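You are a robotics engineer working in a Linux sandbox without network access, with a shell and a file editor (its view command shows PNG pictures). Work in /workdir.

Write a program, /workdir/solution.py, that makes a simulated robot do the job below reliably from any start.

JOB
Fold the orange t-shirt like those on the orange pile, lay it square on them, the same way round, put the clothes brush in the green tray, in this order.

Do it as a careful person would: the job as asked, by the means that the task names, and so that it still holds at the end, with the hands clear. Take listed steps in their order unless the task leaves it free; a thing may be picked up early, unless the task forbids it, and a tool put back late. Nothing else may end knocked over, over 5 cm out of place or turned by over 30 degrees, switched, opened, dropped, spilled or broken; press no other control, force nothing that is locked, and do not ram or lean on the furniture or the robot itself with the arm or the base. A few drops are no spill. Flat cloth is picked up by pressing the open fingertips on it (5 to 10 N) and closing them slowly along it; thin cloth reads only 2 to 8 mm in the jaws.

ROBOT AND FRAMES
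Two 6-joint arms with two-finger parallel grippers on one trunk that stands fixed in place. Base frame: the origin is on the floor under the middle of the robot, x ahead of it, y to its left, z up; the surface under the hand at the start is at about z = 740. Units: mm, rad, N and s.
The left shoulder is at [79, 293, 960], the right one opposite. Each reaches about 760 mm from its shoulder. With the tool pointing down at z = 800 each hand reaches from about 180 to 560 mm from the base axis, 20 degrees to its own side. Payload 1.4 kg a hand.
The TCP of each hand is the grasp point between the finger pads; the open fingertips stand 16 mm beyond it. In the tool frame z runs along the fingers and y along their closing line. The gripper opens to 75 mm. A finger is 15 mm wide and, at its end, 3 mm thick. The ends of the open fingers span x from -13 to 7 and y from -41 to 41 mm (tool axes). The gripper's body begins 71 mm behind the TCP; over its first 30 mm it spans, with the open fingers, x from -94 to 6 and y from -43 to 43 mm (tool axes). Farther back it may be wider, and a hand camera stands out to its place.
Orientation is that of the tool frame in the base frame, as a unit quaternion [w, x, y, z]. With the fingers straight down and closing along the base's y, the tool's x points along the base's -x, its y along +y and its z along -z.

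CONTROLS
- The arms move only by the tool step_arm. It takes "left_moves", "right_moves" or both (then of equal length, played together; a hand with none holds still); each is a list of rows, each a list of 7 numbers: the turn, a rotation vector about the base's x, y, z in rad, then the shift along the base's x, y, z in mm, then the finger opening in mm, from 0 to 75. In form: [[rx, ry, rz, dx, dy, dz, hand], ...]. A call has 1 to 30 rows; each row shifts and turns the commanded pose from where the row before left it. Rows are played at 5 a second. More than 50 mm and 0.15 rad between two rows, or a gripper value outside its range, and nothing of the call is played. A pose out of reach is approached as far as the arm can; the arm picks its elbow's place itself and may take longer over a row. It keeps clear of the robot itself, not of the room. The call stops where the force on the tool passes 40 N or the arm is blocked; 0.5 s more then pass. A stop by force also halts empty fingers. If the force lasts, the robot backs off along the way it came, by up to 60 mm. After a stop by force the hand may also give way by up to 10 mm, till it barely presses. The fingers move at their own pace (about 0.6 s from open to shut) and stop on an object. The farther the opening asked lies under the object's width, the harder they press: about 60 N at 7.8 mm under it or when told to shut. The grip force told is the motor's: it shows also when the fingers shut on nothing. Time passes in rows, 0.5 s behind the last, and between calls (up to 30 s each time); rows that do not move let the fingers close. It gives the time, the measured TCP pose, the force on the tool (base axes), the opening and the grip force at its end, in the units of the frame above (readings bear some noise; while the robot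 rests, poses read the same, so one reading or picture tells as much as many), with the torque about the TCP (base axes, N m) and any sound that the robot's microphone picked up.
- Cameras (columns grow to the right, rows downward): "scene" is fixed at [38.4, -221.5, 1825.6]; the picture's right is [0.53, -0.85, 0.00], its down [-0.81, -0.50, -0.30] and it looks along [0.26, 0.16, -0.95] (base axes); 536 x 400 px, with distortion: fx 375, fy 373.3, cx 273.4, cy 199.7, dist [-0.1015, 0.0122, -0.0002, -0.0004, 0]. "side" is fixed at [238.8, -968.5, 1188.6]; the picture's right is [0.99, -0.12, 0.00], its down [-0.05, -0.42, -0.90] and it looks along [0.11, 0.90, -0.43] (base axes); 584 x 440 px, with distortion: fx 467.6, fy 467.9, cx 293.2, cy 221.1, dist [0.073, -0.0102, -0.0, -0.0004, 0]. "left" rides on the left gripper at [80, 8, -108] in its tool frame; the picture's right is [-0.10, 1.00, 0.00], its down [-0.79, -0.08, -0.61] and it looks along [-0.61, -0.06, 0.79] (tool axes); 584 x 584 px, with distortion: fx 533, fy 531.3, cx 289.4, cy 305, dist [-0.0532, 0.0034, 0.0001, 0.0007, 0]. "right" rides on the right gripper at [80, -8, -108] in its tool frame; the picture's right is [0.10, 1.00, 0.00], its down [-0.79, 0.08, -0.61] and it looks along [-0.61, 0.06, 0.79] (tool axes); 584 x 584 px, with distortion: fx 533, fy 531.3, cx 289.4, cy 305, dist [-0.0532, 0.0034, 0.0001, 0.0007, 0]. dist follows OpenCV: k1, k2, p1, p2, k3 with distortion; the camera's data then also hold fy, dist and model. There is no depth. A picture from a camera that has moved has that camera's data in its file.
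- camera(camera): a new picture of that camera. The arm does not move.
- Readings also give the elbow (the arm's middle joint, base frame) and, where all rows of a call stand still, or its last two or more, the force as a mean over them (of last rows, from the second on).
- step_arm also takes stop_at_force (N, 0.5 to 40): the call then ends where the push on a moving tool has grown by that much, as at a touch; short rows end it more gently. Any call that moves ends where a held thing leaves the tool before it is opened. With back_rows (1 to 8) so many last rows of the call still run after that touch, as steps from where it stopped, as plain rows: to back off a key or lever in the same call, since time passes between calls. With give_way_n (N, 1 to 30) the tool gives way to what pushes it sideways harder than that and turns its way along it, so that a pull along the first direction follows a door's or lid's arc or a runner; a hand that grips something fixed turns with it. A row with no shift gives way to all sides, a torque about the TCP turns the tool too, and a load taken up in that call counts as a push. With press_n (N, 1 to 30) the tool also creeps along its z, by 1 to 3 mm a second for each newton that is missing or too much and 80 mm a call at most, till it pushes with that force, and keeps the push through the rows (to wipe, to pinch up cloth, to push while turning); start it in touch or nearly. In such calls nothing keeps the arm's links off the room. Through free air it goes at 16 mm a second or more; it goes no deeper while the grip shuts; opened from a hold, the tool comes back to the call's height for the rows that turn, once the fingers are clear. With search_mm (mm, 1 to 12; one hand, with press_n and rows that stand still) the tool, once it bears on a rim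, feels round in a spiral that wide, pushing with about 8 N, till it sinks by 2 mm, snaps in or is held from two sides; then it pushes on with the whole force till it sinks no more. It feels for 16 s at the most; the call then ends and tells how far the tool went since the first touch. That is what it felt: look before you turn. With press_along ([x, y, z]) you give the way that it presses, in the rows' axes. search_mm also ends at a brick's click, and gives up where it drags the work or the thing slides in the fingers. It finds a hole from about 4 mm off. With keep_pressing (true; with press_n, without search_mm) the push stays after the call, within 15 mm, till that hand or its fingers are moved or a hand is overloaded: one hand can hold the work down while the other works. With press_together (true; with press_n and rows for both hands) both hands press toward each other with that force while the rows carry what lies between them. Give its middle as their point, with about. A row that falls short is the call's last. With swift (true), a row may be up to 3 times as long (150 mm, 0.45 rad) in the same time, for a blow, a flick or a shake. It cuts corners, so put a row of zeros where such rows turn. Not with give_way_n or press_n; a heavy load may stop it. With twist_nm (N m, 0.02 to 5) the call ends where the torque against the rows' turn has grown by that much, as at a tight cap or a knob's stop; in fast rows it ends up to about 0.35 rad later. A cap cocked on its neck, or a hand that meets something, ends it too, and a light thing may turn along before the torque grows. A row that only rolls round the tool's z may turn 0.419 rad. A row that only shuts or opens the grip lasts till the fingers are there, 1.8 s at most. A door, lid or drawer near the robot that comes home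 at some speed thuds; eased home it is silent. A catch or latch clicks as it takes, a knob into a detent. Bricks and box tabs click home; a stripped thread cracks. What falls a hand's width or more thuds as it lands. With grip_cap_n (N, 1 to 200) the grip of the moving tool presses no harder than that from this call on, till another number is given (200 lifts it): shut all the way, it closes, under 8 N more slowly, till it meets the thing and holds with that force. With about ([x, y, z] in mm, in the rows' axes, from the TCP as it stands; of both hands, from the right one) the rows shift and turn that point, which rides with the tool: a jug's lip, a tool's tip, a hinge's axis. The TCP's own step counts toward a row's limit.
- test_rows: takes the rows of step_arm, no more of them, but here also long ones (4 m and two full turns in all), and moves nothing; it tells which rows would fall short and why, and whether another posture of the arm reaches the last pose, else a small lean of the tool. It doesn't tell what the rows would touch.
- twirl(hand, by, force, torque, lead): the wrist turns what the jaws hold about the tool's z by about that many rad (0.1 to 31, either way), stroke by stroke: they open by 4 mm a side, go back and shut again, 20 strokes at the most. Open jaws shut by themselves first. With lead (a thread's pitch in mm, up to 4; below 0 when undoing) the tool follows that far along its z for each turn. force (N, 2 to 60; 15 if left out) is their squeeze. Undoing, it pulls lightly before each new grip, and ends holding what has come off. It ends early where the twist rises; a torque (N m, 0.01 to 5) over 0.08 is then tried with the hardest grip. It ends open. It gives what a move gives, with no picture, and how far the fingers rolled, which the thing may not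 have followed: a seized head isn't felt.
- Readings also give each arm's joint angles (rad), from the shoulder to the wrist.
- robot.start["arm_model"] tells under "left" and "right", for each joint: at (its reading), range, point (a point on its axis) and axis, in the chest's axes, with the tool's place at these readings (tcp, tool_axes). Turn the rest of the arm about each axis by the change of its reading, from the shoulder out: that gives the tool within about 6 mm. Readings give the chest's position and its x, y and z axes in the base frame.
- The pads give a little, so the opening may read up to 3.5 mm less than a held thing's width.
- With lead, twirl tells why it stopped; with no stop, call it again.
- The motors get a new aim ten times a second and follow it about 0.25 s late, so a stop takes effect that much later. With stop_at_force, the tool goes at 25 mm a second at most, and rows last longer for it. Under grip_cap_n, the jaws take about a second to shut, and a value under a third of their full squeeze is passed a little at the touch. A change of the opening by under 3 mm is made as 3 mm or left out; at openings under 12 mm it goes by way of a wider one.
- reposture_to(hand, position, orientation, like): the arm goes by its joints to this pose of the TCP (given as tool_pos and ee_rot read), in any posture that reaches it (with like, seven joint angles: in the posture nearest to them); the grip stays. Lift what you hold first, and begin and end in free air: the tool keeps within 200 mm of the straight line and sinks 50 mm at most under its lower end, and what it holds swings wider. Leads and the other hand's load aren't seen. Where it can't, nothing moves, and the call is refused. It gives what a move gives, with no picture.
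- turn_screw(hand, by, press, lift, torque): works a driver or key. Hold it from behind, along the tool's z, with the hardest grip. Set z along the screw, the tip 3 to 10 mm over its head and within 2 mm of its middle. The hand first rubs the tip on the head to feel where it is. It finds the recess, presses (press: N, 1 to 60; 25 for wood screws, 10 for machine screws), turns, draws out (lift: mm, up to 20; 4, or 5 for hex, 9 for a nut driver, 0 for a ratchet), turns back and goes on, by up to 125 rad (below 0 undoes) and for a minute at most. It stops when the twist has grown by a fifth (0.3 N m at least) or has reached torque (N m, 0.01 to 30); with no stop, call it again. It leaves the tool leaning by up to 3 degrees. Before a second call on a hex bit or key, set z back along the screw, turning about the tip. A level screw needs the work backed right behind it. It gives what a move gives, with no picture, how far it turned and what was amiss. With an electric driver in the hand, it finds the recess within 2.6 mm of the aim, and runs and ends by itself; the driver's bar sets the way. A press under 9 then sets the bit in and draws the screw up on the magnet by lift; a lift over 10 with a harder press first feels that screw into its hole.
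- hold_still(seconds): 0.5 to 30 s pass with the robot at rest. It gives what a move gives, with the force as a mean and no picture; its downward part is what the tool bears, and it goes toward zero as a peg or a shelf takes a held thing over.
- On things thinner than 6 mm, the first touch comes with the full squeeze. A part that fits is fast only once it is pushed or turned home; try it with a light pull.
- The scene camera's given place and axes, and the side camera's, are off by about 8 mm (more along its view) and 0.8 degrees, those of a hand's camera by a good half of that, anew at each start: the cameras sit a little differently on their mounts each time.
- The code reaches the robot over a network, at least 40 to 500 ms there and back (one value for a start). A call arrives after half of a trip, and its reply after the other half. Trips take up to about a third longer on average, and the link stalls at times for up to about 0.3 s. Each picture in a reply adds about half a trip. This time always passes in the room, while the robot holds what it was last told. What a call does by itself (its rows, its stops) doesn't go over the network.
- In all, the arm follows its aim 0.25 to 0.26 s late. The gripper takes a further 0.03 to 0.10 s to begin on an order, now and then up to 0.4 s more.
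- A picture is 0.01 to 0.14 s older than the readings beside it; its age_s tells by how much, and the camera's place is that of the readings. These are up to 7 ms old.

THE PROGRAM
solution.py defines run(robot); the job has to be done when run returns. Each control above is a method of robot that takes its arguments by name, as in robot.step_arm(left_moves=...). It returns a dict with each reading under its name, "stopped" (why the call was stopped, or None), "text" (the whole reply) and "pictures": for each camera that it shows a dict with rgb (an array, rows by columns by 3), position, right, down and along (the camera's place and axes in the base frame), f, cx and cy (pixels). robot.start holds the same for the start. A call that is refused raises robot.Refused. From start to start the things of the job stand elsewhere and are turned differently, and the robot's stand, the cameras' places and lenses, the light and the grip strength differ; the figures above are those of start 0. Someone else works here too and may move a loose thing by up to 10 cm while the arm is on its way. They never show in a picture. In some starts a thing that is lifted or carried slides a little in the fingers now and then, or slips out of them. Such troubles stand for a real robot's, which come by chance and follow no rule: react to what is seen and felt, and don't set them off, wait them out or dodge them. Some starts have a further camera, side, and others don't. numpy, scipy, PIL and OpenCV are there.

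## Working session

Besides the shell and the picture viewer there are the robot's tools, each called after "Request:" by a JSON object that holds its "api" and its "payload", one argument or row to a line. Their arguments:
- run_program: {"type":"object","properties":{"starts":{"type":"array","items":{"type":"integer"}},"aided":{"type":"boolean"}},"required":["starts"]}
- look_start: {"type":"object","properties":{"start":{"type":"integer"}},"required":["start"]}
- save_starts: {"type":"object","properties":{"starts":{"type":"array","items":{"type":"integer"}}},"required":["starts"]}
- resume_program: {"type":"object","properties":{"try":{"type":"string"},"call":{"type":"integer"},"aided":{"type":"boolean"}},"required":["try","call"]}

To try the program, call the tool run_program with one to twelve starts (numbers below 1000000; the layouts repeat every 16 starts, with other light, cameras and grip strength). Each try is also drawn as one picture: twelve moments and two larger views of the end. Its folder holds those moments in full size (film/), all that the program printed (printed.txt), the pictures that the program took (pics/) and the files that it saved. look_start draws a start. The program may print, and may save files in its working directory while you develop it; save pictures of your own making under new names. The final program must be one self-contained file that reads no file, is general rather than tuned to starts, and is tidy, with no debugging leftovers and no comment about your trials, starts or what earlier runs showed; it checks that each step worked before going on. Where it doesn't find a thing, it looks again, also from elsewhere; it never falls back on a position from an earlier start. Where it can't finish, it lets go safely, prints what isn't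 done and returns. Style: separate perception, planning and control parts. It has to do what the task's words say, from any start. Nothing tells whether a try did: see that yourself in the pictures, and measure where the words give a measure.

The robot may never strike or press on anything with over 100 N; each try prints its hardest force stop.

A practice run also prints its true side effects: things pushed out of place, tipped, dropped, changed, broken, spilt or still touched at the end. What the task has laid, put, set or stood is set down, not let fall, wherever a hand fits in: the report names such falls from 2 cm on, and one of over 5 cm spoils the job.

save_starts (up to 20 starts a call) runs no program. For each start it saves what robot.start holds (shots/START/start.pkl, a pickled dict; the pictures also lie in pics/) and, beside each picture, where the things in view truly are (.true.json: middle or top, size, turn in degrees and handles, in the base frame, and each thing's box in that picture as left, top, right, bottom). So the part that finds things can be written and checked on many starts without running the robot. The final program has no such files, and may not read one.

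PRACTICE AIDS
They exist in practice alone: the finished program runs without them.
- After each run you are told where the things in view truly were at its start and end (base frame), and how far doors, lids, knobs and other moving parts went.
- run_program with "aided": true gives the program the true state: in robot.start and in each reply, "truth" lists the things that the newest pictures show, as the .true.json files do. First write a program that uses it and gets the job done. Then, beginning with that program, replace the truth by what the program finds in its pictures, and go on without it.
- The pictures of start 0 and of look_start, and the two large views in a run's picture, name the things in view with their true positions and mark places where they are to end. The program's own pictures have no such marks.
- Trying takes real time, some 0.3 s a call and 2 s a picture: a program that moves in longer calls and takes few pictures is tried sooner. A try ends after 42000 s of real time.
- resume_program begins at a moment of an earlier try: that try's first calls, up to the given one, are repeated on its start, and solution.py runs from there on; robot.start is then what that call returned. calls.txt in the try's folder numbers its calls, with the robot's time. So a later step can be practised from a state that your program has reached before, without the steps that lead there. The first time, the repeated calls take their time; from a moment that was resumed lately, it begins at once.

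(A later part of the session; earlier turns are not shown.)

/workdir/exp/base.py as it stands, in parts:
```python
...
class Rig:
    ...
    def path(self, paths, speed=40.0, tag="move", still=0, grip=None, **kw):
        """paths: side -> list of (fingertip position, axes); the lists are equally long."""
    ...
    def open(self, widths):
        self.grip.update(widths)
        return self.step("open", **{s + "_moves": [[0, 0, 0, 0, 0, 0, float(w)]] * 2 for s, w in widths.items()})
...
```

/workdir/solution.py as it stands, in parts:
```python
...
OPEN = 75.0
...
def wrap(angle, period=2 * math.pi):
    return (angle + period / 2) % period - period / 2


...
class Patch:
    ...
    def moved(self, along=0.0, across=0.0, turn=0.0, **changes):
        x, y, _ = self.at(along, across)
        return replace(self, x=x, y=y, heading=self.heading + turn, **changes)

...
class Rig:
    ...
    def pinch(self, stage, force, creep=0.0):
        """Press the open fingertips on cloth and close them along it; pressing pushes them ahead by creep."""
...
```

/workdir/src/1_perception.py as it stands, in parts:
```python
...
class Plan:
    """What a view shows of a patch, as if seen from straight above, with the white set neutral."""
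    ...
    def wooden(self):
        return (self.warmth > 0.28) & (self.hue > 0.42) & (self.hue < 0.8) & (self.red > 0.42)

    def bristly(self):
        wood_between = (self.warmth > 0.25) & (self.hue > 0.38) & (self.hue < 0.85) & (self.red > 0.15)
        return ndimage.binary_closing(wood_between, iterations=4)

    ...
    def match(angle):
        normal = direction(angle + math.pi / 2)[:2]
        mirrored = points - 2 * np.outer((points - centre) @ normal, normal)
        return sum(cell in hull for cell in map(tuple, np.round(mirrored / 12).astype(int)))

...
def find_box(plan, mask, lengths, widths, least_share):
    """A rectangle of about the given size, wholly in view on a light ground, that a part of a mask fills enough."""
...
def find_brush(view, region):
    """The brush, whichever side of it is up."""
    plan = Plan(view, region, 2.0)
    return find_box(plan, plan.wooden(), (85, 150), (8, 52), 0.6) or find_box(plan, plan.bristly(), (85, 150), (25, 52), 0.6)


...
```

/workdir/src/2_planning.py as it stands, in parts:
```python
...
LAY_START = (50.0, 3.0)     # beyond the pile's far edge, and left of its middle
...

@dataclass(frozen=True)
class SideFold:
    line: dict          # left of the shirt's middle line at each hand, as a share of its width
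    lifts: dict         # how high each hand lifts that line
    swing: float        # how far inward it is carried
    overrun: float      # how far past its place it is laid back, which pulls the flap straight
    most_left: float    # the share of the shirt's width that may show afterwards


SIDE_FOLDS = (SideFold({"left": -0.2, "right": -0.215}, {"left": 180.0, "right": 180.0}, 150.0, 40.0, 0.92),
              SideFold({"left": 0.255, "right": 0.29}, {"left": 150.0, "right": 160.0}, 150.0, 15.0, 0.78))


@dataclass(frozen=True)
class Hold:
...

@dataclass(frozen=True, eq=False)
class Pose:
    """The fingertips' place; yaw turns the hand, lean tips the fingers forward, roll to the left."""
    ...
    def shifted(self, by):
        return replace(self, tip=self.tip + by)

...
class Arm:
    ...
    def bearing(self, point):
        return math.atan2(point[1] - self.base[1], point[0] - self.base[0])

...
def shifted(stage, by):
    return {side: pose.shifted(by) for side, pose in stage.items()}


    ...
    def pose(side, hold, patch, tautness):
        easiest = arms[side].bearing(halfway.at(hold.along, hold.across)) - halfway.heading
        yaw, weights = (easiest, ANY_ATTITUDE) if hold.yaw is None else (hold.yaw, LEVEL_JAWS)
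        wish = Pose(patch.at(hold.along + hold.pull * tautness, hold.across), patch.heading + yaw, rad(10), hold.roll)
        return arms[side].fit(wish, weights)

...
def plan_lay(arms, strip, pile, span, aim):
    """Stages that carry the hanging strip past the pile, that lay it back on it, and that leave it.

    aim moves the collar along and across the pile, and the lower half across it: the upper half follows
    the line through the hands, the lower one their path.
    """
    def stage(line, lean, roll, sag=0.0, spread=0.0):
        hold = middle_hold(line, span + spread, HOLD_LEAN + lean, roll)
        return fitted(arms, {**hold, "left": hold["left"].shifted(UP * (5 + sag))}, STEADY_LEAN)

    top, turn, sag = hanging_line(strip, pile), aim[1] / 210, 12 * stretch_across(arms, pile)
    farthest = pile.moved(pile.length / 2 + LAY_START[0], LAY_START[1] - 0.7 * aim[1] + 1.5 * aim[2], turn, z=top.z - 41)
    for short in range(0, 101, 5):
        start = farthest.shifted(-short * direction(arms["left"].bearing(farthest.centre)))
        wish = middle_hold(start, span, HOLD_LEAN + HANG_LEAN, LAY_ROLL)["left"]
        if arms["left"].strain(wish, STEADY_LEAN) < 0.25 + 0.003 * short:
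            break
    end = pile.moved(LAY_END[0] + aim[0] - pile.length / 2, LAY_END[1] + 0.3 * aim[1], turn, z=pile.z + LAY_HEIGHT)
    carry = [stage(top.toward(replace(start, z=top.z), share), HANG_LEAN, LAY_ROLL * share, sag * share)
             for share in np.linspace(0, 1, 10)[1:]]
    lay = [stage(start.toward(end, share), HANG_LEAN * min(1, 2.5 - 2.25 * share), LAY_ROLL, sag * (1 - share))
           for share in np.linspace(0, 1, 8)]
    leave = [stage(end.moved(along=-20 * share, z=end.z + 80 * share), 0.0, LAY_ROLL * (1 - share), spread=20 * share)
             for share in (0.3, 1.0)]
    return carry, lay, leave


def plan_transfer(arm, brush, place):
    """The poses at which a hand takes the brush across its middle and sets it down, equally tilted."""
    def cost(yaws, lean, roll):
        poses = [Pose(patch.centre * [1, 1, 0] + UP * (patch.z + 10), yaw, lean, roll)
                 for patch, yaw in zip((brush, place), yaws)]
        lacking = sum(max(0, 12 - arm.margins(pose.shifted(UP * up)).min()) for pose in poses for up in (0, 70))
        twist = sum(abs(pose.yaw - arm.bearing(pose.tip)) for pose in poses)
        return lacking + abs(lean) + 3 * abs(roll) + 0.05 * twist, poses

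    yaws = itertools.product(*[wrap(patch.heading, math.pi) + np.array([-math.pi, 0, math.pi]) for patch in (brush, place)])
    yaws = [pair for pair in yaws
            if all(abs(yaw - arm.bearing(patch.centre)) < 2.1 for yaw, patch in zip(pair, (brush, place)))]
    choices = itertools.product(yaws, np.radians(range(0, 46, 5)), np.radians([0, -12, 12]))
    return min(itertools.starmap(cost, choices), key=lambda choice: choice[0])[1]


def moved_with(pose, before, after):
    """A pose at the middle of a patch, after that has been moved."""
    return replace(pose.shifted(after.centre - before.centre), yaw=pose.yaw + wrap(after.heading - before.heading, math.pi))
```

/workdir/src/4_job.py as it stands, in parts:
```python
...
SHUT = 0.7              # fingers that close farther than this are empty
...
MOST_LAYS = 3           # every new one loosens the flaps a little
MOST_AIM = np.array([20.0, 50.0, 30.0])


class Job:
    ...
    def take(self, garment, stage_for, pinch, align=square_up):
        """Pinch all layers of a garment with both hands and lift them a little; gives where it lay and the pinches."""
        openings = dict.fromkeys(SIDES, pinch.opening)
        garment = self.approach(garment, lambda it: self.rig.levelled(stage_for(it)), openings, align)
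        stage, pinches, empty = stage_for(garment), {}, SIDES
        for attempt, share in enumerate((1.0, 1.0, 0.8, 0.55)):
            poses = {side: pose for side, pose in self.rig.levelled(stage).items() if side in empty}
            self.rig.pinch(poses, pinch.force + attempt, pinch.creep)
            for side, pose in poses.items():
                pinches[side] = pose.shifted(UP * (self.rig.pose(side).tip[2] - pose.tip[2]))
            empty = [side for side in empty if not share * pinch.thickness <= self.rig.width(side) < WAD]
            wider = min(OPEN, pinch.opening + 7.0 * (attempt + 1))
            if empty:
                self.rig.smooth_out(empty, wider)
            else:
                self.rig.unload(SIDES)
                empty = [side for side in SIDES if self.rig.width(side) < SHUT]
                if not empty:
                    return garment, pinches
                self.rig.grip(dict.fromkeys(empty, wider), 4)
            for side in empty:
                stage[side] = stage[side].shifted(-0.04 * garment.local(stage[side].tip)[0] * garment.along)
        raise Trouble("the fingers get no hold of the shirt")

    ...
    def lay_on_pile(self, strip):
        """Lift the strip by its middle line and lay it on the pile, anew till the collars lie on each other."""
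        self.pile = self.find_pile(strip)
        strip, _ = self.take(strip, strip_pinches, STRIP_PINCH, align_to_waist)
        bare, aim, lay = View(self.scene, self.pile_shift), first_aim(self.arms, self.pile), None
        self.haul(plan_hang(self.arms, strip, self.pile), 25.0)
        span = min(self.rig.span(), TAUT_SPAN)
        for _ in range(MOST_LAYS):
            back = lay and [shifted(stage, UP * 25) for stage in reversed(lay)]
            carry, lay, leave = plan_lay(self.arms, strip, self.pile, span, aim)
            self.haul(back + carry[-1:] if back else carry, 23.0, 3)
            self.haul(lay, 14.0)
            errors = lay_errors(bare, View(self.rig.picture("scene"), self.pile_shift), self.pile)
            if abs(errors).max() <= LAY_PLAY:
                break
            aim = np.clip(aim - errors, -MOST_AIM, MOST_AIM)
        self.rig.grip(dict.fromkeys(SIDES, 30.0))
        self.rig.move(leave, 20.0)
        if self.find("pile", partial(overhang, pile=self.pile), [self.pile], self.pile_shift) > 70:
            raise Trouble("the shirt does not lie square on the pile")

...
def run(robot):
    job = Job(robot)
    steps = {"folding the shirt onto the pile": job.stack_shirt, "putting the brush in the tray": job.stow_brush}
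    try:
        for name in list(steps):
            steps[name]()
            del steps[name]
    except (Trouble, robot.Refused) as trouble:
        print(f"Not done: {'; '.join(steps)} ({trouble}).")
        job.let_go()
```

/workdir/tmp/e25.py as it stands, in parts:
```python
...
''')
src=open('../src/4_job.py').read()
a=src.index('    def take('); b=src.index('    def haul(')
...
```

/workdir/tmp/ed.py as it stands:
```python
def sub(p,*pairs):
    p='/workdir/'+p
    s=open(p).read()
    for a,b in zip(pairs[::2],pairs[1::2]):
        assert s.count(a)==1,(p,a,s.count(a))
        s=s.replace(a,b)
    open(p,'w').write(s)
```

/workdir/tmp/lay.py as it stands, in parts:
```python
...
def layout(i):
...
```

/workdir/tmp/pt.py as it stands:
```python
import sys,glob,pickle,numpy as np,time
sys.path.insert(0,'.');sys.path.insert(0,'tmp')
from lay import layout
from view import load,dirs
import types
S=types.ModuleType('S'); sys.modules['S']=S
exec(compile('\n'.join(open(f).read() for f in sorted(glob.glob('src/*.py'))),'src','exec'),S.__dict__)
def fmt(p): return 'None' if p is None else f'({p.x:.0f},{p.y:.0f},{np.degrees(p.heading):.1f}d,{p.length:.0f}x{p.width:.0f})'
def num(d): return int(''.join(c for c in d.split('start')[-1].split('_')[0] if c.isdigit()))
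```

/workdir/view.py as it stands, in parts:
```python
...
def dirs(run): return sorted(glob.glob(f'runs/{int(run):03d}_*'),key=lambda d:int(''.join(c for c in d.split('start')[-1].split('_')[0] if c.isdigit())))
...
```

```bash
cd /workdir && cat tmp/ly2.py tmp/bend.py
```

```text
"""per lay: hands at start/end, neck, hem in the pile's frame"""
import re,ast
from pt import *
def I(a): return ','.join(f'{x:.0f}' for x in np.ravel(a))
for d in dirs(sys.argv[1]):
    n=num(d)
    if sys.argv[2:] and str(n) not in sys.argv[2].split(','): continue
    pl=layout(n%16)['folded orange t-shirt']; pc=np.array(pl['centre'][:2]); th=np.radians(pl['yaw']+90); F=np.array([[np.cos(th),np.sin(th)],[-np.sin(th),np.cos(th)]])
    lines=open(d+'/log.txt').read().split('\n'); H=[]; tag=''
    print('==',n,n%16)
    for i,l in enumerate(lines):
        if l.startswith('   # '): tag=l[5:]
        m=re.findall(r'\| [lr]\d+ \[([-\d ]+)\] \[([-\d ]+)\]',l)
        if len(m)==2 and 'haul' in l: H.append(np.array([[*a.split(),*b.split()] for a,b in m],float))
        if re.match(r'\[\d+\] camera scene lay_on_pile',l) and lines[i+1].startswith('{') and H:
            t=ast.literal_eval(lines[i+1]); hem=(np.array(t['own_corners'])[:2,:2]-pc)@F.T; c=(np.array(t['corners'])[:,:2]-pc)@F.T
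            def hands(h):
                p=(h[:,:2]-pc)@F.T; dd=p[0]-p[1]; return f'{I(p.mean(0))} s{np.linalg.norm(dd)/2:.0f} t{np.degrees(np.arctan2(-dd[0],dd[1])):.0f}'
            s=max(H[-4:],key=lambda h:((h[:,:2].mean(0)-pc)@F[0]) if abs((h[:,:2].mean(0)-pc)@F[1])<90 else -1e9)
            far=c[c[:,0]>0,1]; near=c[c[:,0]<0,1]
            print(f' {tag} start {hands(s)} L{I(s[0,3:]-[np.degrees(th)-90,0,0])} R{I(s[1,3:]-[np.degrees(th)+90,0,0])} end {hands(H[-1])} | neck {I(F@(np.array(t["neck"][:2])-pc))} hem {I(hem.mean(0))} far {I(np.sort(far)[::-1])} near {I(np.sort(near)[::-1])} o{t["lies_open"]} z{t["top_z"]:.0f}'); H=[]
"""bend of the strip after the slide: local middle offset, waist, end widths, angle between halves"""
import sys,re
sys.path.insert(0,'tmp')
from pt import *
from view import pictures
for run in sys.argv[1:]:
  for d in dirs(run):
    L=open(d+'/log.txt').read().split('\n')
    P=[p for p in pictures(d) if p[1]=='scene' and 'find_garment<slide' in p[2]]
    if len(P)<2: continue
    k,c,w,f=P[-1]
    i=next(j for j,l in enumerate(L) if l.startswith(f'[{k}] camera'))
    v=list(map(float,re.findall(r'-?[\d.]+',next(l for l in L[i:] if '> find shirt' in l))))
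    pv=list(map(float,re.findall(r'-?[\d.]+',next(l for l in L if '> find pile' in l))))
    g=S.Patch(v[0],v[1],np.radians(v[3]),v[4],v[5]); pile=S.Patch(pv[0],pv[1],np.radians(pv[3]),pv[4],pv[5])
    pts=S.garment_points(S.View(load(f)),g,pile); g=S.square_up(pts,g)
    st=np.array([-.44,-.25,-.1,0,.1,.25,.38])*g.length
    r,l=S.edges(pts,g,st); m=(r+l)/2
    var=next((x[4:] for x in L if x.startswith('VAR')),'')
    print(run,num(d),f'L{num(d)%16}',f'len {g.length:.0f} mid',' '.join(f'{x:.0f}' for x in m),'| w',' '.join(f'{x:.0f}' for x in l-r),f'| bow {m[2:5].mean()-(m[0]+m[-1])/2:.0f}',var)
```

```bash
cd /workdir && cat > tmp/ff.py <<'EOF'
"""features that might predict the first lay's neck offset"""
import re,ast,sys
sys.path.insert(0,'tmp')
from pt import *
def hands(l): 
    return {m[0]:(np.array(m[1].split(),float),np.array(m[2].split(),float),float(m[3])) for m in re.findall(r'\| ([lr])\d+ \[([-\d ]+)\] \[([-\d ]+)\] F=\[[-\d ]+\] w=([\d.]+)',l)}
R=[]
for run in sys.argv[1:]:
  for d in dirs(run):
    n=num(d); L=open(d+'/log.txt').read().split('\n')
    pl=layout(n%16)['folded orange t-shirt']; pc=np.array(pl['centre'][:2]); th=np.radians(pl['yaw']+90); F=np.array([[np.cos(th),np.sin(th)],[-np.sin(th),np.cos(th)]])
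    U=[i for i,l in enumerate(L) if re.match(r'\[\d+\] haul<lay',l)]
    C=[i for i,l in enumerate(L) if re.match(r'\[\d+\] camera scene lay_on_pile',l)]
    if not U or not C: continue
    P=[i for i,l in enumerate(L) if re.match(r'\[\d+\] pinch<take<lay',l)]
    h={}
    for i in P: h.update(hands(L[i]))
    t0=ast.literal_eval([l for l in L[:P[0]] if l.startswith('{')][-1]); t1=ast.literal_eval(L[C[0]+1])
    dd=(h['l'][0]-h['r'][0])[:2]; dd/=np.linalg.norm(dd); al=np.array([dd[1],-dd[0]]); mid=(h['l'][0]+h['r'][0])[:2]/2
    c=np.array(t0['corners'])[:,:2]; neck=np.array(t0['neck'][:2]); cen=np.array(t0['centre'][:2])
    lean=(neck-cen)@dd/((neck-cen)@al)*190     # neck across, seen from the hands' line through the strip's centre
    H=[hands(L[i]) for i in U if i<C[0]]
    hang=H[0]; s=max(H[1:],key=lambda q:((q['l'][0]+q['r'][0])[:2]/2-pc)@F[0]-10*max(0,abs(((q['l'][0]+q['r'][0])[:2]/2-pc)@F[1])-90)); e=H[-1]
    def tw(q): p=(q['l'][0]-q['r'][0])[:2]@F.T; return np.degrees(np.arctan2(-p[0],p[1]))
    def ac(q): return ((q['l'][0]+q['r'][0])[:2]/2-pc)@F[1]
    out=F@(np.array(t1['neck'][:2])-pc); c1=(np.array(t1['corners'])[:,:2]-pc)@F.T; near=c1[c1[:,0]<0,1].mean()
    row=[int(run),n,n%16,out[1],near,lean,tw(e),tw(s),ac(s),ac(e),s['l'][1][2]+s['r'][1][2],e['l'][1][2]+e['r'][1][2],s['l'][1][1]-s['r'][1][1],e['l'][1][1]-e['r'][1][1],s['l'][0][2]-s['r'][0][2],e['l'][0][2]-e['r'][0][2],h['l'][2]-h['r'][2],pc[0],pc[1]]
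    R.append(row)
R=np.array(R); R=R[np.argsort(R[:,2],kind='stable')]
names='run n L neck near lean twE twS acS acE rollS rollE leanS leanE dzS dzE dw px py'.split()
print(' '.join(f'{x:>5}' for x in names))
for r in R: print(' '.join(f'{x:5.0f}' for x in r))
np.save('tmp/ff.npy',R)
import itertools
y=R[:,3]; res=[]
for k in (1,2,3,4):
    best=[]
    for cmb in itertools.combinations(range(5,19),k):
        X=np.c_[R[:,cmb],np.ones(len(R))]; Hm=X@np.linalg.pinv(X); e=(y-Hm@y)/(1-np.diag(Hm)); best.append((np.sqrt((e**2).mean()),cmb,np.linalg.lstsq(X,y,rcond=None)[0]))
    for b in sorted(best,key=lambda b:b[0])[:3]: print(round(b[0],1),[names[i] for i in b[1]],b[2].round(2))
print(y.mean(),y.std())
EOF
python3 tmp/ff.py 028 029 030 031
```

```text
  run     n     L  neck  near  lean   twE   twS   acS   acE rollS rollE leanS leanE   dzS   dzE    dw    px    py
   29   115     3    16     6   -17    -2    -6    12     2     2     0     1     1     5    11     0   496  -166
   30   115     3   -13    -5   -10    -2    -3     4    -1     2    -1     1     0     8     6     0   496  -166
   30   131     3    -9    -5    -8    -4    -6     6    -2     2     0     0     1     2    11    -0   496  -166
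   30   147     3    -1    -7    41    -4    -6     5    -1     0     0     1     0     6     7     0   496  -166
   30   163     3     9    -2    12    -2    -4     7     1     1     0     1     1     5     8     0   496  -166
   30   179     3    -4    -7    10    -3    -7     6    -1     0     1     1     1     4     9    -0   496  -166
   30   195     3    13    -2   -13    -3    -7     5    -2     3     0     0     2     7    14     0   496  -166
   31   115     3    14     1    -7    -3    -8    12     2     2     1     1     1     8    10    -0   496  -166
   31   163     3     2    -3     2    -4    -6    10    -1     2    -1     1     1     6     8     1   496  -166
   31   195     3    26    -5    16    -7    -6     3     0     3     1     1     1    10     7     0   496  -166
   31   132     4    -8     6   -29    11    14    17    -3    -1     8    26    12    19    14     1   478  -362
   29   117     5    18     7   -32     4     0   -13     9     6     2     3     6    12    17     0   384  -318
   30   133     5    12    -2   -40     5     3   -21     3     8     2     5     6    11    14     0   384  -318
   31   133     5    -8    -0   -65     5     1   -21     4     8     2     5     4    15     8     1   384  -318
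   31   149     5    17    -1   -31     9     7   -17     3     5     2     3     6    14    11     0   384  -318
   29   118     6    27    21     9     1     4     9    12     9     1    12     2     7     8     1   495  -268
   30   134     6    34     5   -17     3     4     9     5     9     2    13     1     5    12     2   495  -268
   31   134     6    16     9    -6    -0     5    11     7    11     2    11     0     7     9     0   495  -268
   29   119     7   -16    -4   -40     0    -2     9     1     4     0    -1     1     1     8     0   382  -177
   29   135     7    -9    -3   -41     0    -2     8    -0     3     1    -1     2     4     9     1   382  -177
   29   151     7    -5     2   -49     0    -1    13    -1     5     1    -1     2     3    11     1   382  -177
   30   167     7   -19    -7   -34    -1    -2     6    -4     4     1    -1     1     2    11    -1   382  -177
   31   135     7   -13    -7   -40     0    -4     3    -4     5     1    -1     2     6     9     1   382  -177
   31   167     7   -20   -13   -51    -1    -5     5    -6     7     0    -1     2     5    13    -0   382  -177
   29   104     8    11    10     2    10     6   -24     5     3     7     5     6    22     9    -1   333  -319
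   30   136     8    -8    -0    18     7     5   -31    -6     6     9     6     8    17    12    -1   333  -319
   29   121     9    13     5   -36     3    -1     2     2     1     0     1     1    10     6     0   454  -214
   30   137     9    21     5     3    -1    -3    -6     1     3     0     0     1    14     5     1   454  -214
   31   137     9     4     0   -10    -2    -3    -5     0     1     0     0     1    10     8    -1   454  -214
   29   107    11    -7     6     2     1     1    -6    -3     3     1     1     2    12    12    -0   404  -218
   30   123    11    -8    -4    -1     1     1   -15    -9     3     1     2     2    14    10     1   404  -218
   29   108    12    -1     3   -52    10    13   -15    -1     4     4    19     5    18    17     0   438  -321
   31   126    14   -21    -6   -41     2     4   -13   -10     7    -3     2     3    11    11     2   338  -214
10.6 ['acE'] [2.43 2.38]
14.1 ['px'] [  0.12 -48.17]
14.8 ['lean'] [0.21 5.97]
9.9 ['lean', 'acE'] [0.18 2.37 5.38]
10.0 ['acE', 'px'] [  2.18   0.07 -28.85]
10.7 ['acE', 'leanE'] [ 2.43 -0.3   3.14]
9.4 ['acS', 'acE', 'px'] [ -0.39   2.08   0.13 -53.48]
9.7 ['acE', 'dzS', 'px'] [  2.09   0.68   0.09 -44.67]
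9.8 ['lean', 'acE', 'dw'] [0.21 2.32 4.11 4.65]
9.5 ['acS', 'acE', 'dw', 'px'] [ -0.43   2.05   2.87   0.13 -55.69]
9.6 ['acS', 'acE', 'rollE', 'px'] [ -0.38   2.07   0.1    0.13 -53.87]
9.6 ['acS', 'acE', 'leanS', 'px'] [ -0.39   2.1   -0.06   0.13 -53.93]
2.5037961374590405 14.777256131862767
```

```bash
cd /workdir && for r in 028 029 030 031; do for d in runs/${r}_start*; do echo -n "$(basename $d | sed 's/_start/:/') $(grep -E '> find pile [0-9]' $d/log.txt | awk '{printf "%.0f ", $4}') | "; done; echo; done; python3 -m pyflakes --version; python3 -m pycodestyle --version; awk 'length>120 {print FILENAME": "FNR}' src/*.py; cat mk2.py
```

```text
028:*  | 
029:104 22  | 029:107 10  | 029:108 14  | 029:115 20  | 029:117 19  | 029:118 32  | 029:119 15  | 029:121 18  | 029:131  | 029:135 25  | 029:147  | 029:151 18  | 
030:115 21  | 030:123 15  | 030:131 15  | 030:133 24  | 030:134 27  | 030:136 13  | 030:137 12  | 030:147 23  | 030:163 21  | 030:167 27  | 030:179 23  | 030:195 18  | 
031:115 36  | 031:126 74  | 031:132 74  | 031:133 24  | 031:134 29  | 031:135 27  | 031:137 15  | 031:149 22  | 031:163 24  | 031:167 25  | 031:179  | 031:195 27  | 
src/1_perception.py: 283
src/2_planning.py: 349
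src/2_planning.py: 374
src/2_planning.py: 383
import sys,glob,pickle
src='\n\n'.join(open(f).read() for f in sorted(glob.glob('src/*.py')))
if sys.argv[1:]:
    ids={tuple(int(round(x*10)) for x in pickle.load(open(d+'/start.pkl','rb'))['pictures']['scene']['position']):int(d[6:]) for d in glob.glob('shots/*')}
    src+="\n\nIDS="+repr(ids)+"\n"+'\n'.join(open(f).read() for f in sys.argv[1:])
compile(src,'solution.py','exec')
open('solution.py','w').write(src)grep: runs/028_start*/log.txt: No such file or directory
python3.13: No module named pyflakes
python3.13: No module named pycodestyle
```

```bash
cd /workdir && cat tmp/ed.py && cp -r src tmp/src_031 && cd tmp && cat > e32.py <<'EOF'
from ed import sub
sub('src/1_perception.py',
'''    plan = Plan(view, region, 2.0)
    return find_box(plan, plan.wooden(), (85, 150), (8, 52), 0.6) or find_box(plan, plan.bristly(), (85, 150), (25, 52), 0.6)
''','''    plan, lengths = Plan(view, region, 2.0), (85, 150)
    back = find_box(plan, plan.wooden(), lengths, (8, 52), 0.6)
    return back or find_box(plan, plan.bristly(), lengths, (25, 52), 0.6)
''')
sub('src/2_planning.py',
'''    farthest = pile.moved(pile.length / 2 + LAY_START[0], LAY_START[1] - 0.7 * aim[1] + 1.5 * aim[2], turn, z=top.z - 41)
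''','''    leftward = LAY_START[1] - 0.7 * aim[1] + 1.5 * aim[2]
    farthest = pile.moved(pile.length / 2 + LAY_START[0], leftward, turn, z=top.z - 41)
''',
'''    yaws = itertools.product(*[wrap(patch.heading, math.pi) + np.array([-math.pi, 0, math.pi]) for patch in (brush, place)])
    yaws = [pair for pair in yaws
            if all(abs(yaw - arm.bearing(patch.centre)) < 2.1 for yaw, patch in zip(pair, (brush, place)))]
    choices = itertools.product(yaws, np.radians(range(0, 46, 5)), np.radians([0, -12, 12]))
''','''    def yaws_at(patch):
        yaws = wrap(patch.heading, math.pi) + np.array([-math.pi, 0, math.pi])
        return yaws[abs(yaws - arm.bearing(patch.centre)) < 2.1]

    choices = itertools.product(itertools.product(yaws_at(brush), yaws_at(place)),
                                np.radians(range(0, 46, 5)), np.radians([0, -12, 12]))
''',
'''    return replace(pose.shifted(after.centre - before.centre), yaw=pose.yaw + wrap(after.heading - before.heading, math.pi))
''','''    turn = wrap(after.heading - before.heading, math.pi)
    return replace(pose.shifted(after.centre - before.centre), yaw=pose.yaw + turn)
''',
'''@dataclass(frozen=True, eq=False)
class Pose:''','''@dataclass(frozen=True)
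class Pinch:
    opening: float
    force: float
    thicknesses: tuple  # the least that the fingers must hold at each attempt; the first one is that of all layers
    creep: float = 0.0  # how far that force pushes leaning fingertips ahead


SHIRT_PINCH = Pinch(50.0, 10.0, (2.6, 2.6, 2.1, 2.1, 1.4))
STRIP_PINCH = Pinch(OPEN, 15.0, (5.5, 4.2, 4.2, 2.6, 2.6), 3.0)


@dataclass(frozen=True, eq=False)
class Pose:''')
sub('src/4_job.py',
'''@dataclass(frozen=True)
class Pinch:
    opening: float
    force: float
    thickness: float    # the least that the fingers hold if they have all layers
    creep: float = 0.0  # how far that force pushes leaning fingertips ahead


SHIRT_PINCH = Pinch(50.0, 10.0, 2.6)
STRIP_PINCH = Pinch(OPEN, 15.0, 5.5, 3.0)
SHUT''','SHUT',
'for attempt, share in enumerate((1.0, 1.0, 0.8, 0.55)):','for attempt, thickness in enumerate(pinch.thicknesses):',
'if not share * pinch.thickness <= self','if not thickness <= self',
'self.pile_shift) > 70:','self.pile_shift) > MOST_OVERHANG:',
'MOST_AIM = np.array([20.0, 50.0, 30.0])\n','MOST_AIM = np.array([20.0, 50.0, 30.0])\nMOST_OVERHANG = 50.0    # as seen at a slant, which adds the height of the pile\n',
'    except (Trouble, robot.Refused) as trouble:\n        print(f"Not','    except Exception as trouble:      # whatever it is, the hands must let go safely\n        print(f"Not')
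EOF
python3 e32.py; cd ..; python3 mk2.py; awk 'length>120 {print FILENAME": "FNR}' solution.py; python3 - <<'EOF'
import ast,re
s=open('solution.py').read(); t=ast.parse(s)
names=set()
for n in ast.walk(t):
    if isinstance(n,(ast.FunctionDef,ast.ClassDef)): names.add(n.name)
for n in t.body:
    if isinstance(n,ast.Assign):
        for x in n.targets: names.add(x.id)
    if isinstance(n,(ast.Import,ast.ImportFrom)):
        for a in n.names: names.add(a.asname or a.name)
print([n for n in names if len(re.findall(r'\b'+n+r'\b',s))<2])
EOF
```

```text
def sub(p,*pairs):
    p='/workdir/'+p
    s=open(p).read()
    for a,b in zip(pairs[::2],pairs[1::2]):
        assert s.count(a)==1,(p,a,s.count(a))
        s=s.replace(a,b)
    open(p,'w').write(s)
['run']
```

```bash
cd /workdir; cp solution.py tmp/solution_032.py; grep -c "truth\|Spy" solution.py; wc -l solution.py
```

```text
0
1290 solution.py
```

Request:
{"api": "run_program", "payload": {
  "starts": [200,201,202,203,204,205,206,207,208,209,210,211]
}}

```text
start 200: the program ran to its end; ended at 386 s after 164 calls; force stops 0; side effects: none; picture: runs/032_start200/film.png
truly, at the start (base frame, mm): orange shop t-shirt middle [412.0, 35.0, 742.0], its own corners (two of the hem, then the upper outer ends) [[622.0, -109.0, 742.0], [612.0, 192.0, 743.0], [303.0, 261.0, 743.0], [319.0, -199.0, 743.0]], the middle of its top edge [232.0, 29.0, 742.0], 100% lying open; clothes brush middle [251.0, 339.0, 755.0], turned 148.0 degrees; green tray top [355.0, -495.0, 744.0], turned -90.0 degrees; folded orange t-shirt middle [333.0, -319.0, 770.0], turned -93.0 degrees; folded orange t-shirt middle [338.0, -326.0, 750.0], turned -96.0 degrees; green tray middle [355.0, -495.0, 750.0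], turned -90.0 degrees
truly, at the end (base frame, mm): orange shop t-shirt middle [328.0, -317.0, 795.0], its own corners (two of the hem, then the upper outer ends) [[405.0, -299.0, 790.0], [412.0, -350.0, 786.0], [369.0, -316.0, 792.0], [379.0, -352.0, 805.0]], the middle of its top edge [424.0, -319.0, 782.0], 27% lying open; clothes brush middle [353.0, -493.0, 759.0], turned 92.0 degrees; green tray top [355.0, -495.0, 744.0], turned -90.0 degrees; folded orange t-shirt middle [333.0, -320.0, 770.0], turned -93.0 degrees; folded orange t-shirt middle [338.0, -326.0, 750.0], turned -96.0 degrees; green tray middle [355.0, -495.0, 750.0], turned -90.0 degrees

start 201: the program ran to its end; ended at 303 s after 126 calls; force stops 0; side effects: none; picture: runs/032_start201/film.png
truly, at the start (base frame, mm): orange shop t-shirt middle [562.0, 135.0, 742.0], its own corners (two of the hem, then the upper outer ends) [[772.0, -9.0, 742.0], [762.0, 292.0, 743.0], [453.0, 361.0, 743.0], [469.0, -99.0, 743.0]], the middle of its top edge [382.0, 129.0, 742.0], 100% lying open; clothes brush middle [456.0, 459.0, 755.0], turned 80.0 degrees; green tray top [505.0, -395.0, 744.0], turned -90.0 degrees; folded orange t-shirt middle [454.0, -214.0, 770.0], turned -87.0 degrees; folded orange t-shirt middle [461.0, -221.0, 750.0], turned -89.0 degrees
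truly, at the end (base frame, mm): orange shop t-shirt middle [443.0, -221.0, 796.0], its own corners (two of the hem, then the upper outer ends) [[527.0, -173.0, 782.0], [524.0, -239.0, 788.0], [507.0, -209.0, 788.0], [496.0, -266.0, 807.0]], the middle of its top edge [539.0, -211.0, 782.0], 27% lying open; clothes brush middle [508.0, -396.0, 759.0], turned 94.0 degrees; green tray top [505.0, -395.0, 744.0], turned -90.0 degrees; folded orange t-shirt middle [454.0, -215.0, 770.0], turned -87.0 degrees; folded orange t-shirt middle [461.0, -221.0, 750.0], turned -89.0 degrees; green tray middle [505.0, -395.0, 750.0], turned -90.0 degrees

start 202: the program ran to its end; ended at 264 s after 111 calls; force stops 0; side effects: none; picture: runs/032_start202/film.png
truly, at the start (base frame, mm): orange shop t-shirt middle [512.0, 35.0, 742.0], its own corners (two of the hem, then the upper outer ends) [[722.0, -109.0, 742.0], [712.0, 192.0, 743.0], [403.0, 261.0, 743.0], [419.0, -199.0, 743.0]], the middle of its top edge [332.0, 29.0, 742.0], 100% lying open; clothes brush middle [400.0, 377.0, 755.0], turned 156.0 degrees; green tray top [455.0, -495.0, 744.0], turned -90.0 degrees; folded orange t-shirt middle [433.0, -318.0, 770.0], turned -94.0 degrees; folded orange t-shirt middle [438.0, -325.0, 750.0], turned -97.0 degrees
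truly, at the end (base frame, mm): orange shop t-shirt middle [431.0, -310.0, 795.0], its own corners (two of the hem, then the upper outer ends) [[493.0, -303.0, 793.0], [507.0, -318.0, 788.0], [484.0, -277.0, 793.0], [481.0, -354.0, 801.0]], the middle of its top edge [526.0, -311.0, 782.0], 26% lying open; clothes brush middle [454.0, -492.0, 759.0], turned 89.0 degrees; green tray top [455.0, -495.0, 744.0], turned -90.0 degrees; folded orange t-shirt middle [433.0, -318.0, 770.0], turned -94.0 degrees; folded orange t-shirt middle [438.0, -325.0, 750.0], turned -97.0 degrees; green tray middle [455.0, -495.0, 750.0], turned -90.0 degrees

start 203: the program ran to its end; ended at 278 s after 114 calls; force stops 0; side effects: none; picture: runs/032_start203/film.png
truly, at the start (base frame, mm): orange shop t-shirt middle [512.0, 135.0, 742.0], its own corners (two of the hem, then the upper outer ends) [[722.0, -9.0, 742.0], [712.0, 292.0, 743.0], [403.0, 361.0, 743.0], [419.0, -99.0, 743.0]], the middle of its top edge [332.0, 129.0, 742.0], 100% lying open; clothes brush middle [484.0, 485.0, 755.0], turned 75.0 degrees; green tray top [455.0, -395.0, 744.0], turned -90.0 degrees; folded orange t-shirt middle [404.0, -218.0, 770.0], turned -89.0 degrees; folded orange t-shirt middle [411.0, -224.0, 750.0], turned -92.0 degrees
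truly, at the end (base frame, mm): orange shop t-shirt middle [399.0, -221.0, 795.0], its own corners (two of the hem, then the upper outer ends) [[489.0, -180.0, 787.0], [490.0, -266.0, 789.0], [435.0, -203.0, 785.0], [427.0, -277.0, 804.0]], the middle of its top edge [497.0, -220.0, 782.0], 26% lying open; clothes brush middle [456.0, -394.0, 759.0], turned 90.0 degrees; green tray top [455.0, -395.0, 744.0], turned -90.0 degrees; green tray middle [455.0, -395.0, 750.0], turned -90.0 degrees; folded orange t-shirt middle [404.0, -218.0, 770.0], turned -89.0 degrees; folded orange t-shirt middle [411.0, -224.0, 750.0], turned -92.0 degrees; crushed cardboard box middle [284.0, -850.0, 870.0], turned 0.0 degrees

start 204: the program ran to its end; ended at 282 s after 114 calls; force stops 0; side effects: none; picture: runs/032_start204/film.png
truly, at the start (base frame, mm): orange shop t-shirt middle [512.0, 35.0, 742.0], its own corners (two of the hem, then the upper outer ends) [[722.0, -109.0, 742.0], [712.0, 192.0, 743.0], [403.0, 261.0, 743.0], [419.0, -199.0, 743.0]], the middle of its top edge [332.0, 29.0, 742.0], 100% lying open; clothes brush middle [461.0, 353.0, 755.0], turned -67.0 degrees; green tray top [455.0, -495.0, 744.0], turned -90.0 degrees; folded orange t-shirt middle [438.0, -321.0, 770.0], turned -89.0 degrees; folded orange t-shirt middle [445.0, -327.0, 750.0], turned -91.0 degrees; green tray middle [455.0, -495.0, 750.0], turned -90.0 degrees
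truly, at the end (base frame, mm): orange shop t-shirt middle [432.0, -324.0, 793.0], its own corners (two of the hem, then the upper outer ends) [[511.0, -270.0, 787.0], [528.0, -356.0, 788.0], [484.0, -300.0, 791.0], [479.0, -358.0, 795.0]], the middle of its top edge [525.0, -326.0, 789.0], 27% lying open; clothes brush middle [446.0, -495.0, 759.0], turned -95.0 degrees; green tray top [455.0, -495.0, 744.0], turned -90.0 degrees; green tray middle [455.0, -495.0, 750.0], turned -90.0 degrees; folded orange t-shirt middle [438.0, -321.0, 770.0], turned -89.0 degrees; folded orange t-shirt middle [445.0, -327.0, 750.0], turned -91.0 degrees

start 205: the program ran to its end; ended at 286 s after 118 calls; force stops 0; side effects: none; picture: runs/032_start205/film.png
truly, at the start (base frame, mm): orange shop t-shirt middle [462.0, 135.0, 742.0], its own corners (two of the hem, then the upper outer ends) [[672.0, -9.0, 742.0], [662.0, 292.0, 743.0], [353.0, 361.0, 743.0], [369.0, -99.0, 743.0]], the middle of its top edge [282.0, 129.0, 742.0], 100% lying open; clothes brush middle [435.0, 542.0, 755.0], turned -17.0 degrees; green tray top [405.0, -395.0, 744.0], turned -90.0 degrees; folded orange t-shirt middle [388.0, -221.0, 770.0], turned -89.0 degrees; folded orange t-shirt middle [395.0, -227.0, 750.0], turned -91.0 degrees
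truly, at the end (base frame, mm): orange shop t-shirt middle [375.0, -222.0, 792.0], its own corners (two of the hem, then the upper outer ends) [[464.0, -178.0, 787.0], [464.0, -260.0, 791.0], [430.0, -203.0, 788.0], [422.0, -246.0, 798.0]], the middle of its top edge [470.0, -212.0, 784.0], 29% lying open; clothes brush middle [401.0, -394.0, 759.0], turned -91.0 degrees; green tray top [405.0, -395.0, 744.0], turned -90.0 degrees; green tray middle [405.0, -395.0, 750.0], turned -90.0 degrees; crushed cardboard box middle [234.0, -850.0, 870.0], turned 0.0 degrees; folded orange t-shirt middle [388.0, -221.0, 770.0], turned -89.0 degrees; folded orange t-shirt middle [395.0, -227.0, 750.0], turned -91.0 degrees

start 206: the program ran to its end; ended at 278 s after 116 calls; force stops 0; side effects: none; picture: runs/032_start206/film.png
truly, at the start (base frame, mm): orange shop t-shirt middle [412.0, 135.0, 742.0], its own corners (two of the hem, then the upper outer ends) [[622.0, -9.0, 742.0], [612.0, 292.0, 743.0], [303.0, 361.0, 743.0], [319.0, -99.0, 743.0]], the middle of its top edge [232.0, 129.0, 742.0], 100% lying open; clothes brush middle [256.0, 396.0, 755.0], turned -179.0 degrees; green tray top [355.0, -395.0, 744.0], turned -90.0 degrees; folded orange t-shirt middle [338.0, -214.0, 770.0], turned -83.0 degrees; folded orange t-shirt middle [345.0, -216.0, 750.0], turned -85.0 degrees; green tray middle [355.0, -395.0, 750.0], turned -90.0 degrees; folded blue t-shirt middle [697.0, 501.0, 769.0], turned -89.0 degrees
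truly, at the end (base frame, mm): orange shop t-shirt middle [335.0, -215.0, 794.0], its own corners (two of the hem, then the upper outer ends) [[414.0, -172.0, 787.0], [441.0, -239.0, 787.0], [364.0, -169.0, 790.0], [375.0, -262.0, 795.0]], the middle of its top edge [429.0, -212.0, 787.0], 26% lying open; clothes brush middle [349.0, -394.0, 759.0], turned 89.0 degrees; green tray top [355.0, -395.0, 744.0], turned -90.0 degrees; green tray middle [355.0, -395.0, 750.0], turned -90.0 degrees; crushed cardboard box middle [184.0, -850.0, 870.0], turned 0.0 degrees; folded orange t-shirt middle [337.0, -214.0, 770.0], turned -83.0 degrees; folded orange t-shirt middle [345.0, -216.0, 750.0], turned -85.0 degrees

start 207: the program ran to its end; ended at 345 s after 134 calls; force stops 0; side effects: none; picture: runs/032_start207/film.png
truly, at the start (base frame, mm): orange shop t-shirt middle [462.0, -15.0, 742.0], its own corners (two of the hem, then the upper outer ends) [[672.0, -159.0, 742.0], [662.0, 142.0, 743.0], [353.0, 211.0, 743.0], [369.0, -249.0, 743.0]], the middle of its top edge [282.0, -21.0, 742.0], 100% lying open; clothes brush middle [451.0, 314.0, 755.0], turned -77.0 degrees; green tray top [405.0, -545.0, 744.0], turned -90.0 degrees; folded orange t-shirt middle [395.0, -363.0, 770.0], turned -89.0 degrees; folded orange t-shirt middle [402.0, -369.0, 750.0], turned -91.0 degrees; green tray middle [405.0, -545.0, 750.0], turned -90.0 degrees
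truly, at the end (base frame, mm): orange shop t-shirt middle [383.0, -365.0, 796.0], its own corners (two of the hem, then the upper outer ends) [[430.0, -341.0, 790.0], [489.0, -404.0, 788.0], [415.0, -340.0, 798.0], [439.0, -399.0, 795.0]], the middle of its top edge [480.0, -370.0, 784.0], 26% lying open; clothes brush middle [402.0, -545.0, 759.0], turned -89.0 degrees; green tray top [405.0, -545.0, 744.0], turned -90.0 degrees; folded orange t-shirt middle [395.0, -363.0, 770.0], turned -89.0 degrees; folded orange t-shirt middle [402.0, -369.0, 750.0], turned -91.0 degrees; green tray middle [405.0, -545.0, 750.0], turned -90.0 degrees

start 208: the program ran to its end; ended at 283 s after 112 calls; force stops 0; side effects: none; picture: runs/032_start208/film.png
truly, at the start (base frame, mm): orange shop t-shirt middle [462.0, 35.0, 742.0], its own corners (two of the hem, then the upper outer ends) [[672.0, -109.0, 742.0], [662.0, 192.0, 743.0], [353.0, 261.0, 743.0], [369.0, -199.0, 743.0]], the middle of its top edge [282.0, 29.0, 742.0], 100% lying open; clothes brush middle [363.0, 385.0, 755.0], turned -51.0 degrees; green tray top [405.0, -495.0, 744.0], turned -90.0 degrees; folded orange t-shirt middle [377.0, -326.0, 770.0], turned -76.0 degrees; folded orange t-shirt middle [384.0, -327.0, 750.0], turned -78.0 degrees; green tray middle [405.0, -495.0, 750.0], turned -90.0 degrees
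truly, at the end (base frame, mm): orange shop t-shirt middle [363.0, -330.0, 795.0], its own corners (two of the hem, then the upper outer ends) [[419.0, -292.0, 794.0], [463.0, -361.0, 785.0], [391.0, -288.0, 795.0], [414.0, -349.0, 794.0]], the middle of its top edge [458.0, -305.0, 782.0], 27% lying open; clothes brush middle [400.0, -495.0, 759.0], turned -91.0 degrees; green tray top [405.0, -495.0, 744.0], turned -90.0 degrees; folded orange t-shirt middle [377.0, -326.0, 770.0], turned -76.0 degrees; folded orange t-shirt middle [384.0, -327.0, 750.0], turned -78.0 degrees; green tray middle [405.0, -495.0, 750.0], turned -90.0 degrees

start 209: the program ran to its end; ended at 259 s after 112 calls; force stops 0; side effects: none; picture: runs/032_start209/film.png
truly, at the start (base frame, mm): orange shop t-shirt middle [512.0, 85.0, 742.0], its own corners (two of the hem, then the upper outer ends) [[722.0, -59.0, 742.0], [712.0, 242.0, 743.0], [403.0, 311.0, 743.0], [419.0, -149.0, 743.0]], the middle of its top edge [332.0, 79.0, 742.0], 100% lying open; clothes brush middle [454.0, 418.0, 755.0], turned 132.0 degrees; green tray top [455.0, -445.0, 744.0], turned -90.0 degrees; folded orange t-shirt middle [416.0, -271.0, 770.0], turned -83.0 degrees; folded orange t-shirt middle [424.0, -273.0, 750.0], turned -86.0 degrees; green tray middle [455.0, -445.0, 750.0], turned -90.0 degrees
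truly, at the end (base frame, mm): orange shop t-shirt middle [410.0, -271.0, 795.0], its own corners (two of the hem, then the upper outer ends) [[492.0, -230.0, 792.0], [501.0, -289.0, 795.0], [431.0, -222.0, 791.0], [461.0, -314.0, 798.0]], the middle of its top edge [505.0, -262.0, 789.0], 26% lying open; clothes brush middle [453.0, -445.0, 759.0], turned 90.0 degrees; green tray top [455.0, -445.0, 744.0], turned -90.0 degrees; folded orange t-shirt middle [416.0, -271.0, 770.0], turned -83.0 degrees; folded orange t-shirt middle [424.0, -273.0, 750.0], turned -86.0 degrees; green tray middle [455.0, -445.0, 750.0], turned -90.0 degrees

start 210: the program ran to its end; ended at 281 s after 114 calls; force stops 0; side effects: none; picture: runs/032_start210/film.png
truly, at the start (base frame, mm): orange shop t-shirt middle [462.0, 85.0, 742.0], its own corners (two of the hem, then the upper outer ends) [[672.0, -59.0, 742.0], [662.0, 242.0, 743.0], [353.0, 311.0, 743.0], [369.0, -149.0, 743.0]], the middle of its top edge [282.0, 79.0, 742.0], 100% lying open; clothes brush middle [437.0, 406.0, 755.0], turned -51.0 degrees; green tray top [405.0, -445.0, 744.0], turned -90.0 degrees; folded orange t-shirt middle [399.0, -264.0, 770.0], turned -84.0 degrees; folded orange t-shirt middle [406.0, -268.0, 750.0], turned -87.0 degrees
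truly, at the end (base frame, mm): orange shop t-shirt middle [397.0, -260.0, 796.0], its own corners (two of the hem, then the upper outer ends) [[473.0, -207.0, 786.0], [493.0, -288.0, 786.0], [433.0, -251.0, 786.0], [450.0, -296.0, 798.0]], the middle of its top edge [490.0, -247.0, 783.0], 25% lying open; clothes brush middle [404.0, -445.0, 759.0], turned -90.0 degrees; green tray top [405.0, -445.0, 744.0], turned -90.0 degrees; green tray middle [405.0, -445.0, 750.0], turned -90.0 degrees; folded orange t-shirt middle [399.0, -264.0, 770.0], turned -84.0 degrees; folded orange t-shirt middle [406.0, -268.0, 750.0], turned -87.0 degrees

start 211: the program ran to its end; ended at 329 s after 118 calls; force stops 0; side effects: none; picture: runs/032_start211/film.png
truly, at the start (base frame, mm): orange shop t-shirt middle [562.0, 185.0, 742.0], its own corners (two of the hem, then the upper outer ends) [[772.0, 41.0, 742.0], [762.0, 342.0, 743.0], [453.0, 411.0, 743.0], [469.0, -49.0, 743.0]], the middle of its top edge [382.0, 179.0, 742.0], 100% lying open; clothes brush middle [480.0, 567.0, 755.0], turned -38.0 degrees; green tray top [505.0, -345.0, 744.0], turned -90.0 degrees; folded orange t-shirt middle [496.0, -166.0, 770.0], turned -86.0 degrees; folded orange t-shirt middle [503.0, -171.0, 750.0], turned -88.0 degrees; green tray middle [505.0, -345.0, 750.0], turned -90.0 degrees
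truly, at the end (base frame, mm): orange shop t-shirt middle [480.0, -160.0, 797.0], its own corners (two of the hem, then the upper outer ends) [[547.0, -123.0, 790.0], [573.0, -155.0, 787.0], [525.0, -148.0, 787.0], [557.0, -170.0, 798.0]], the middle of its top edge [577.0, -157.0, 789.0], 26% lying open; clothes brush middle [498.0, -342.0, 759.0], turned -85.0 degrees; green tray top [505.0, -345.0, 744.0], turned -90.0 degrees; green tray middle [505.0, -345.0, 750.0], turned -90.0 degrees; crushed cardboard box middle [334.0, -800.0, 870.0], turned 0.0 degrees; folded orange t-shirt middle [496.0, -166.0, 770.0], turned -86.0 degrees; folded orange t-shirt middle [503.0, -171.0, 750.0], turned -88.0 degrees
```

```bash
cd /workdir; ls runs/032_start200 runs/032_start200/film; cat runs/032_start*/printed.txt | head; tail -70 runs/032_start200/calls.txt | cut -c1-150 | head -30; python3 -c "
from PIL import Image; import glob
for f in sorted(glob.glob('runs/032_start200/film/*')):
    try: print(f, Image.open(f).size)
    except Exception as e: print(f)"
```

```text
runs/032_start200:
calls.txt
film
film.png
pics
printed.txt
solution.py

runs/032_start200/film:
00_0s.png
01_27s.png
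02_91s.png
03_116s.png
04_165s.png
05_218s.png
06_240s.png
07_263s.png
08_289s.png
09_328s.png
10_384s.png
11_386s.png
95 228.8 s camera
96 234.1 s step_arm
97 234.2 s camera
98 234.5 s camera
99 239.7 s step_arm
100 239.8 s camera
101 241.0 s step_arm
102 243.0 s step_arm
103 248.4 s step_arm
104 249.6 s step_arm
105 255.7 s step_arm
106 255.8 s camera
107 256.0 s camera
108 262.8 s step_arm
109 262.9 s camera
110 269.2 s step_arm
111 269.3 s camera
112 269.6 s camera
113 275.9 s step_arm
114 276.0 s camera
115 282.3 s step_arm
116 282.4 s camera
117 282.7 s camera
118 289.0 s step_arm
119 289.1 s camera
120 290.1 s step_arm
121 299.9 s step_arm
122 300.9 s step_arm
123 304.5 s step_arm
124 309.6 s step_arm
runs/032_start200/film/00_0s.png (640, 400)
runs/032_start200/film/01_27s.png (640, 400)
runs/032_start200/film/02_91s.png (640, 400)
runs/032_start200/film/03_116s.png (640, 400)
runs/032_start200/film/04_165s.png (640, 400)
runs/032_start200/film/05_218s.png (640, 400)
runs/032_start200/film/06_240s.png (640, 400)
runs/032_start200/film/07_263s.png (640, 400)
runs/032_start200/film/08_289s.png (640, 400)
runs/032_start200/film/09_328s.png (640, 400)
runs/032_start200/film/10_384s.png (640, 400)
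runs/032_start200/film/11_386s.png (640, 400)
```

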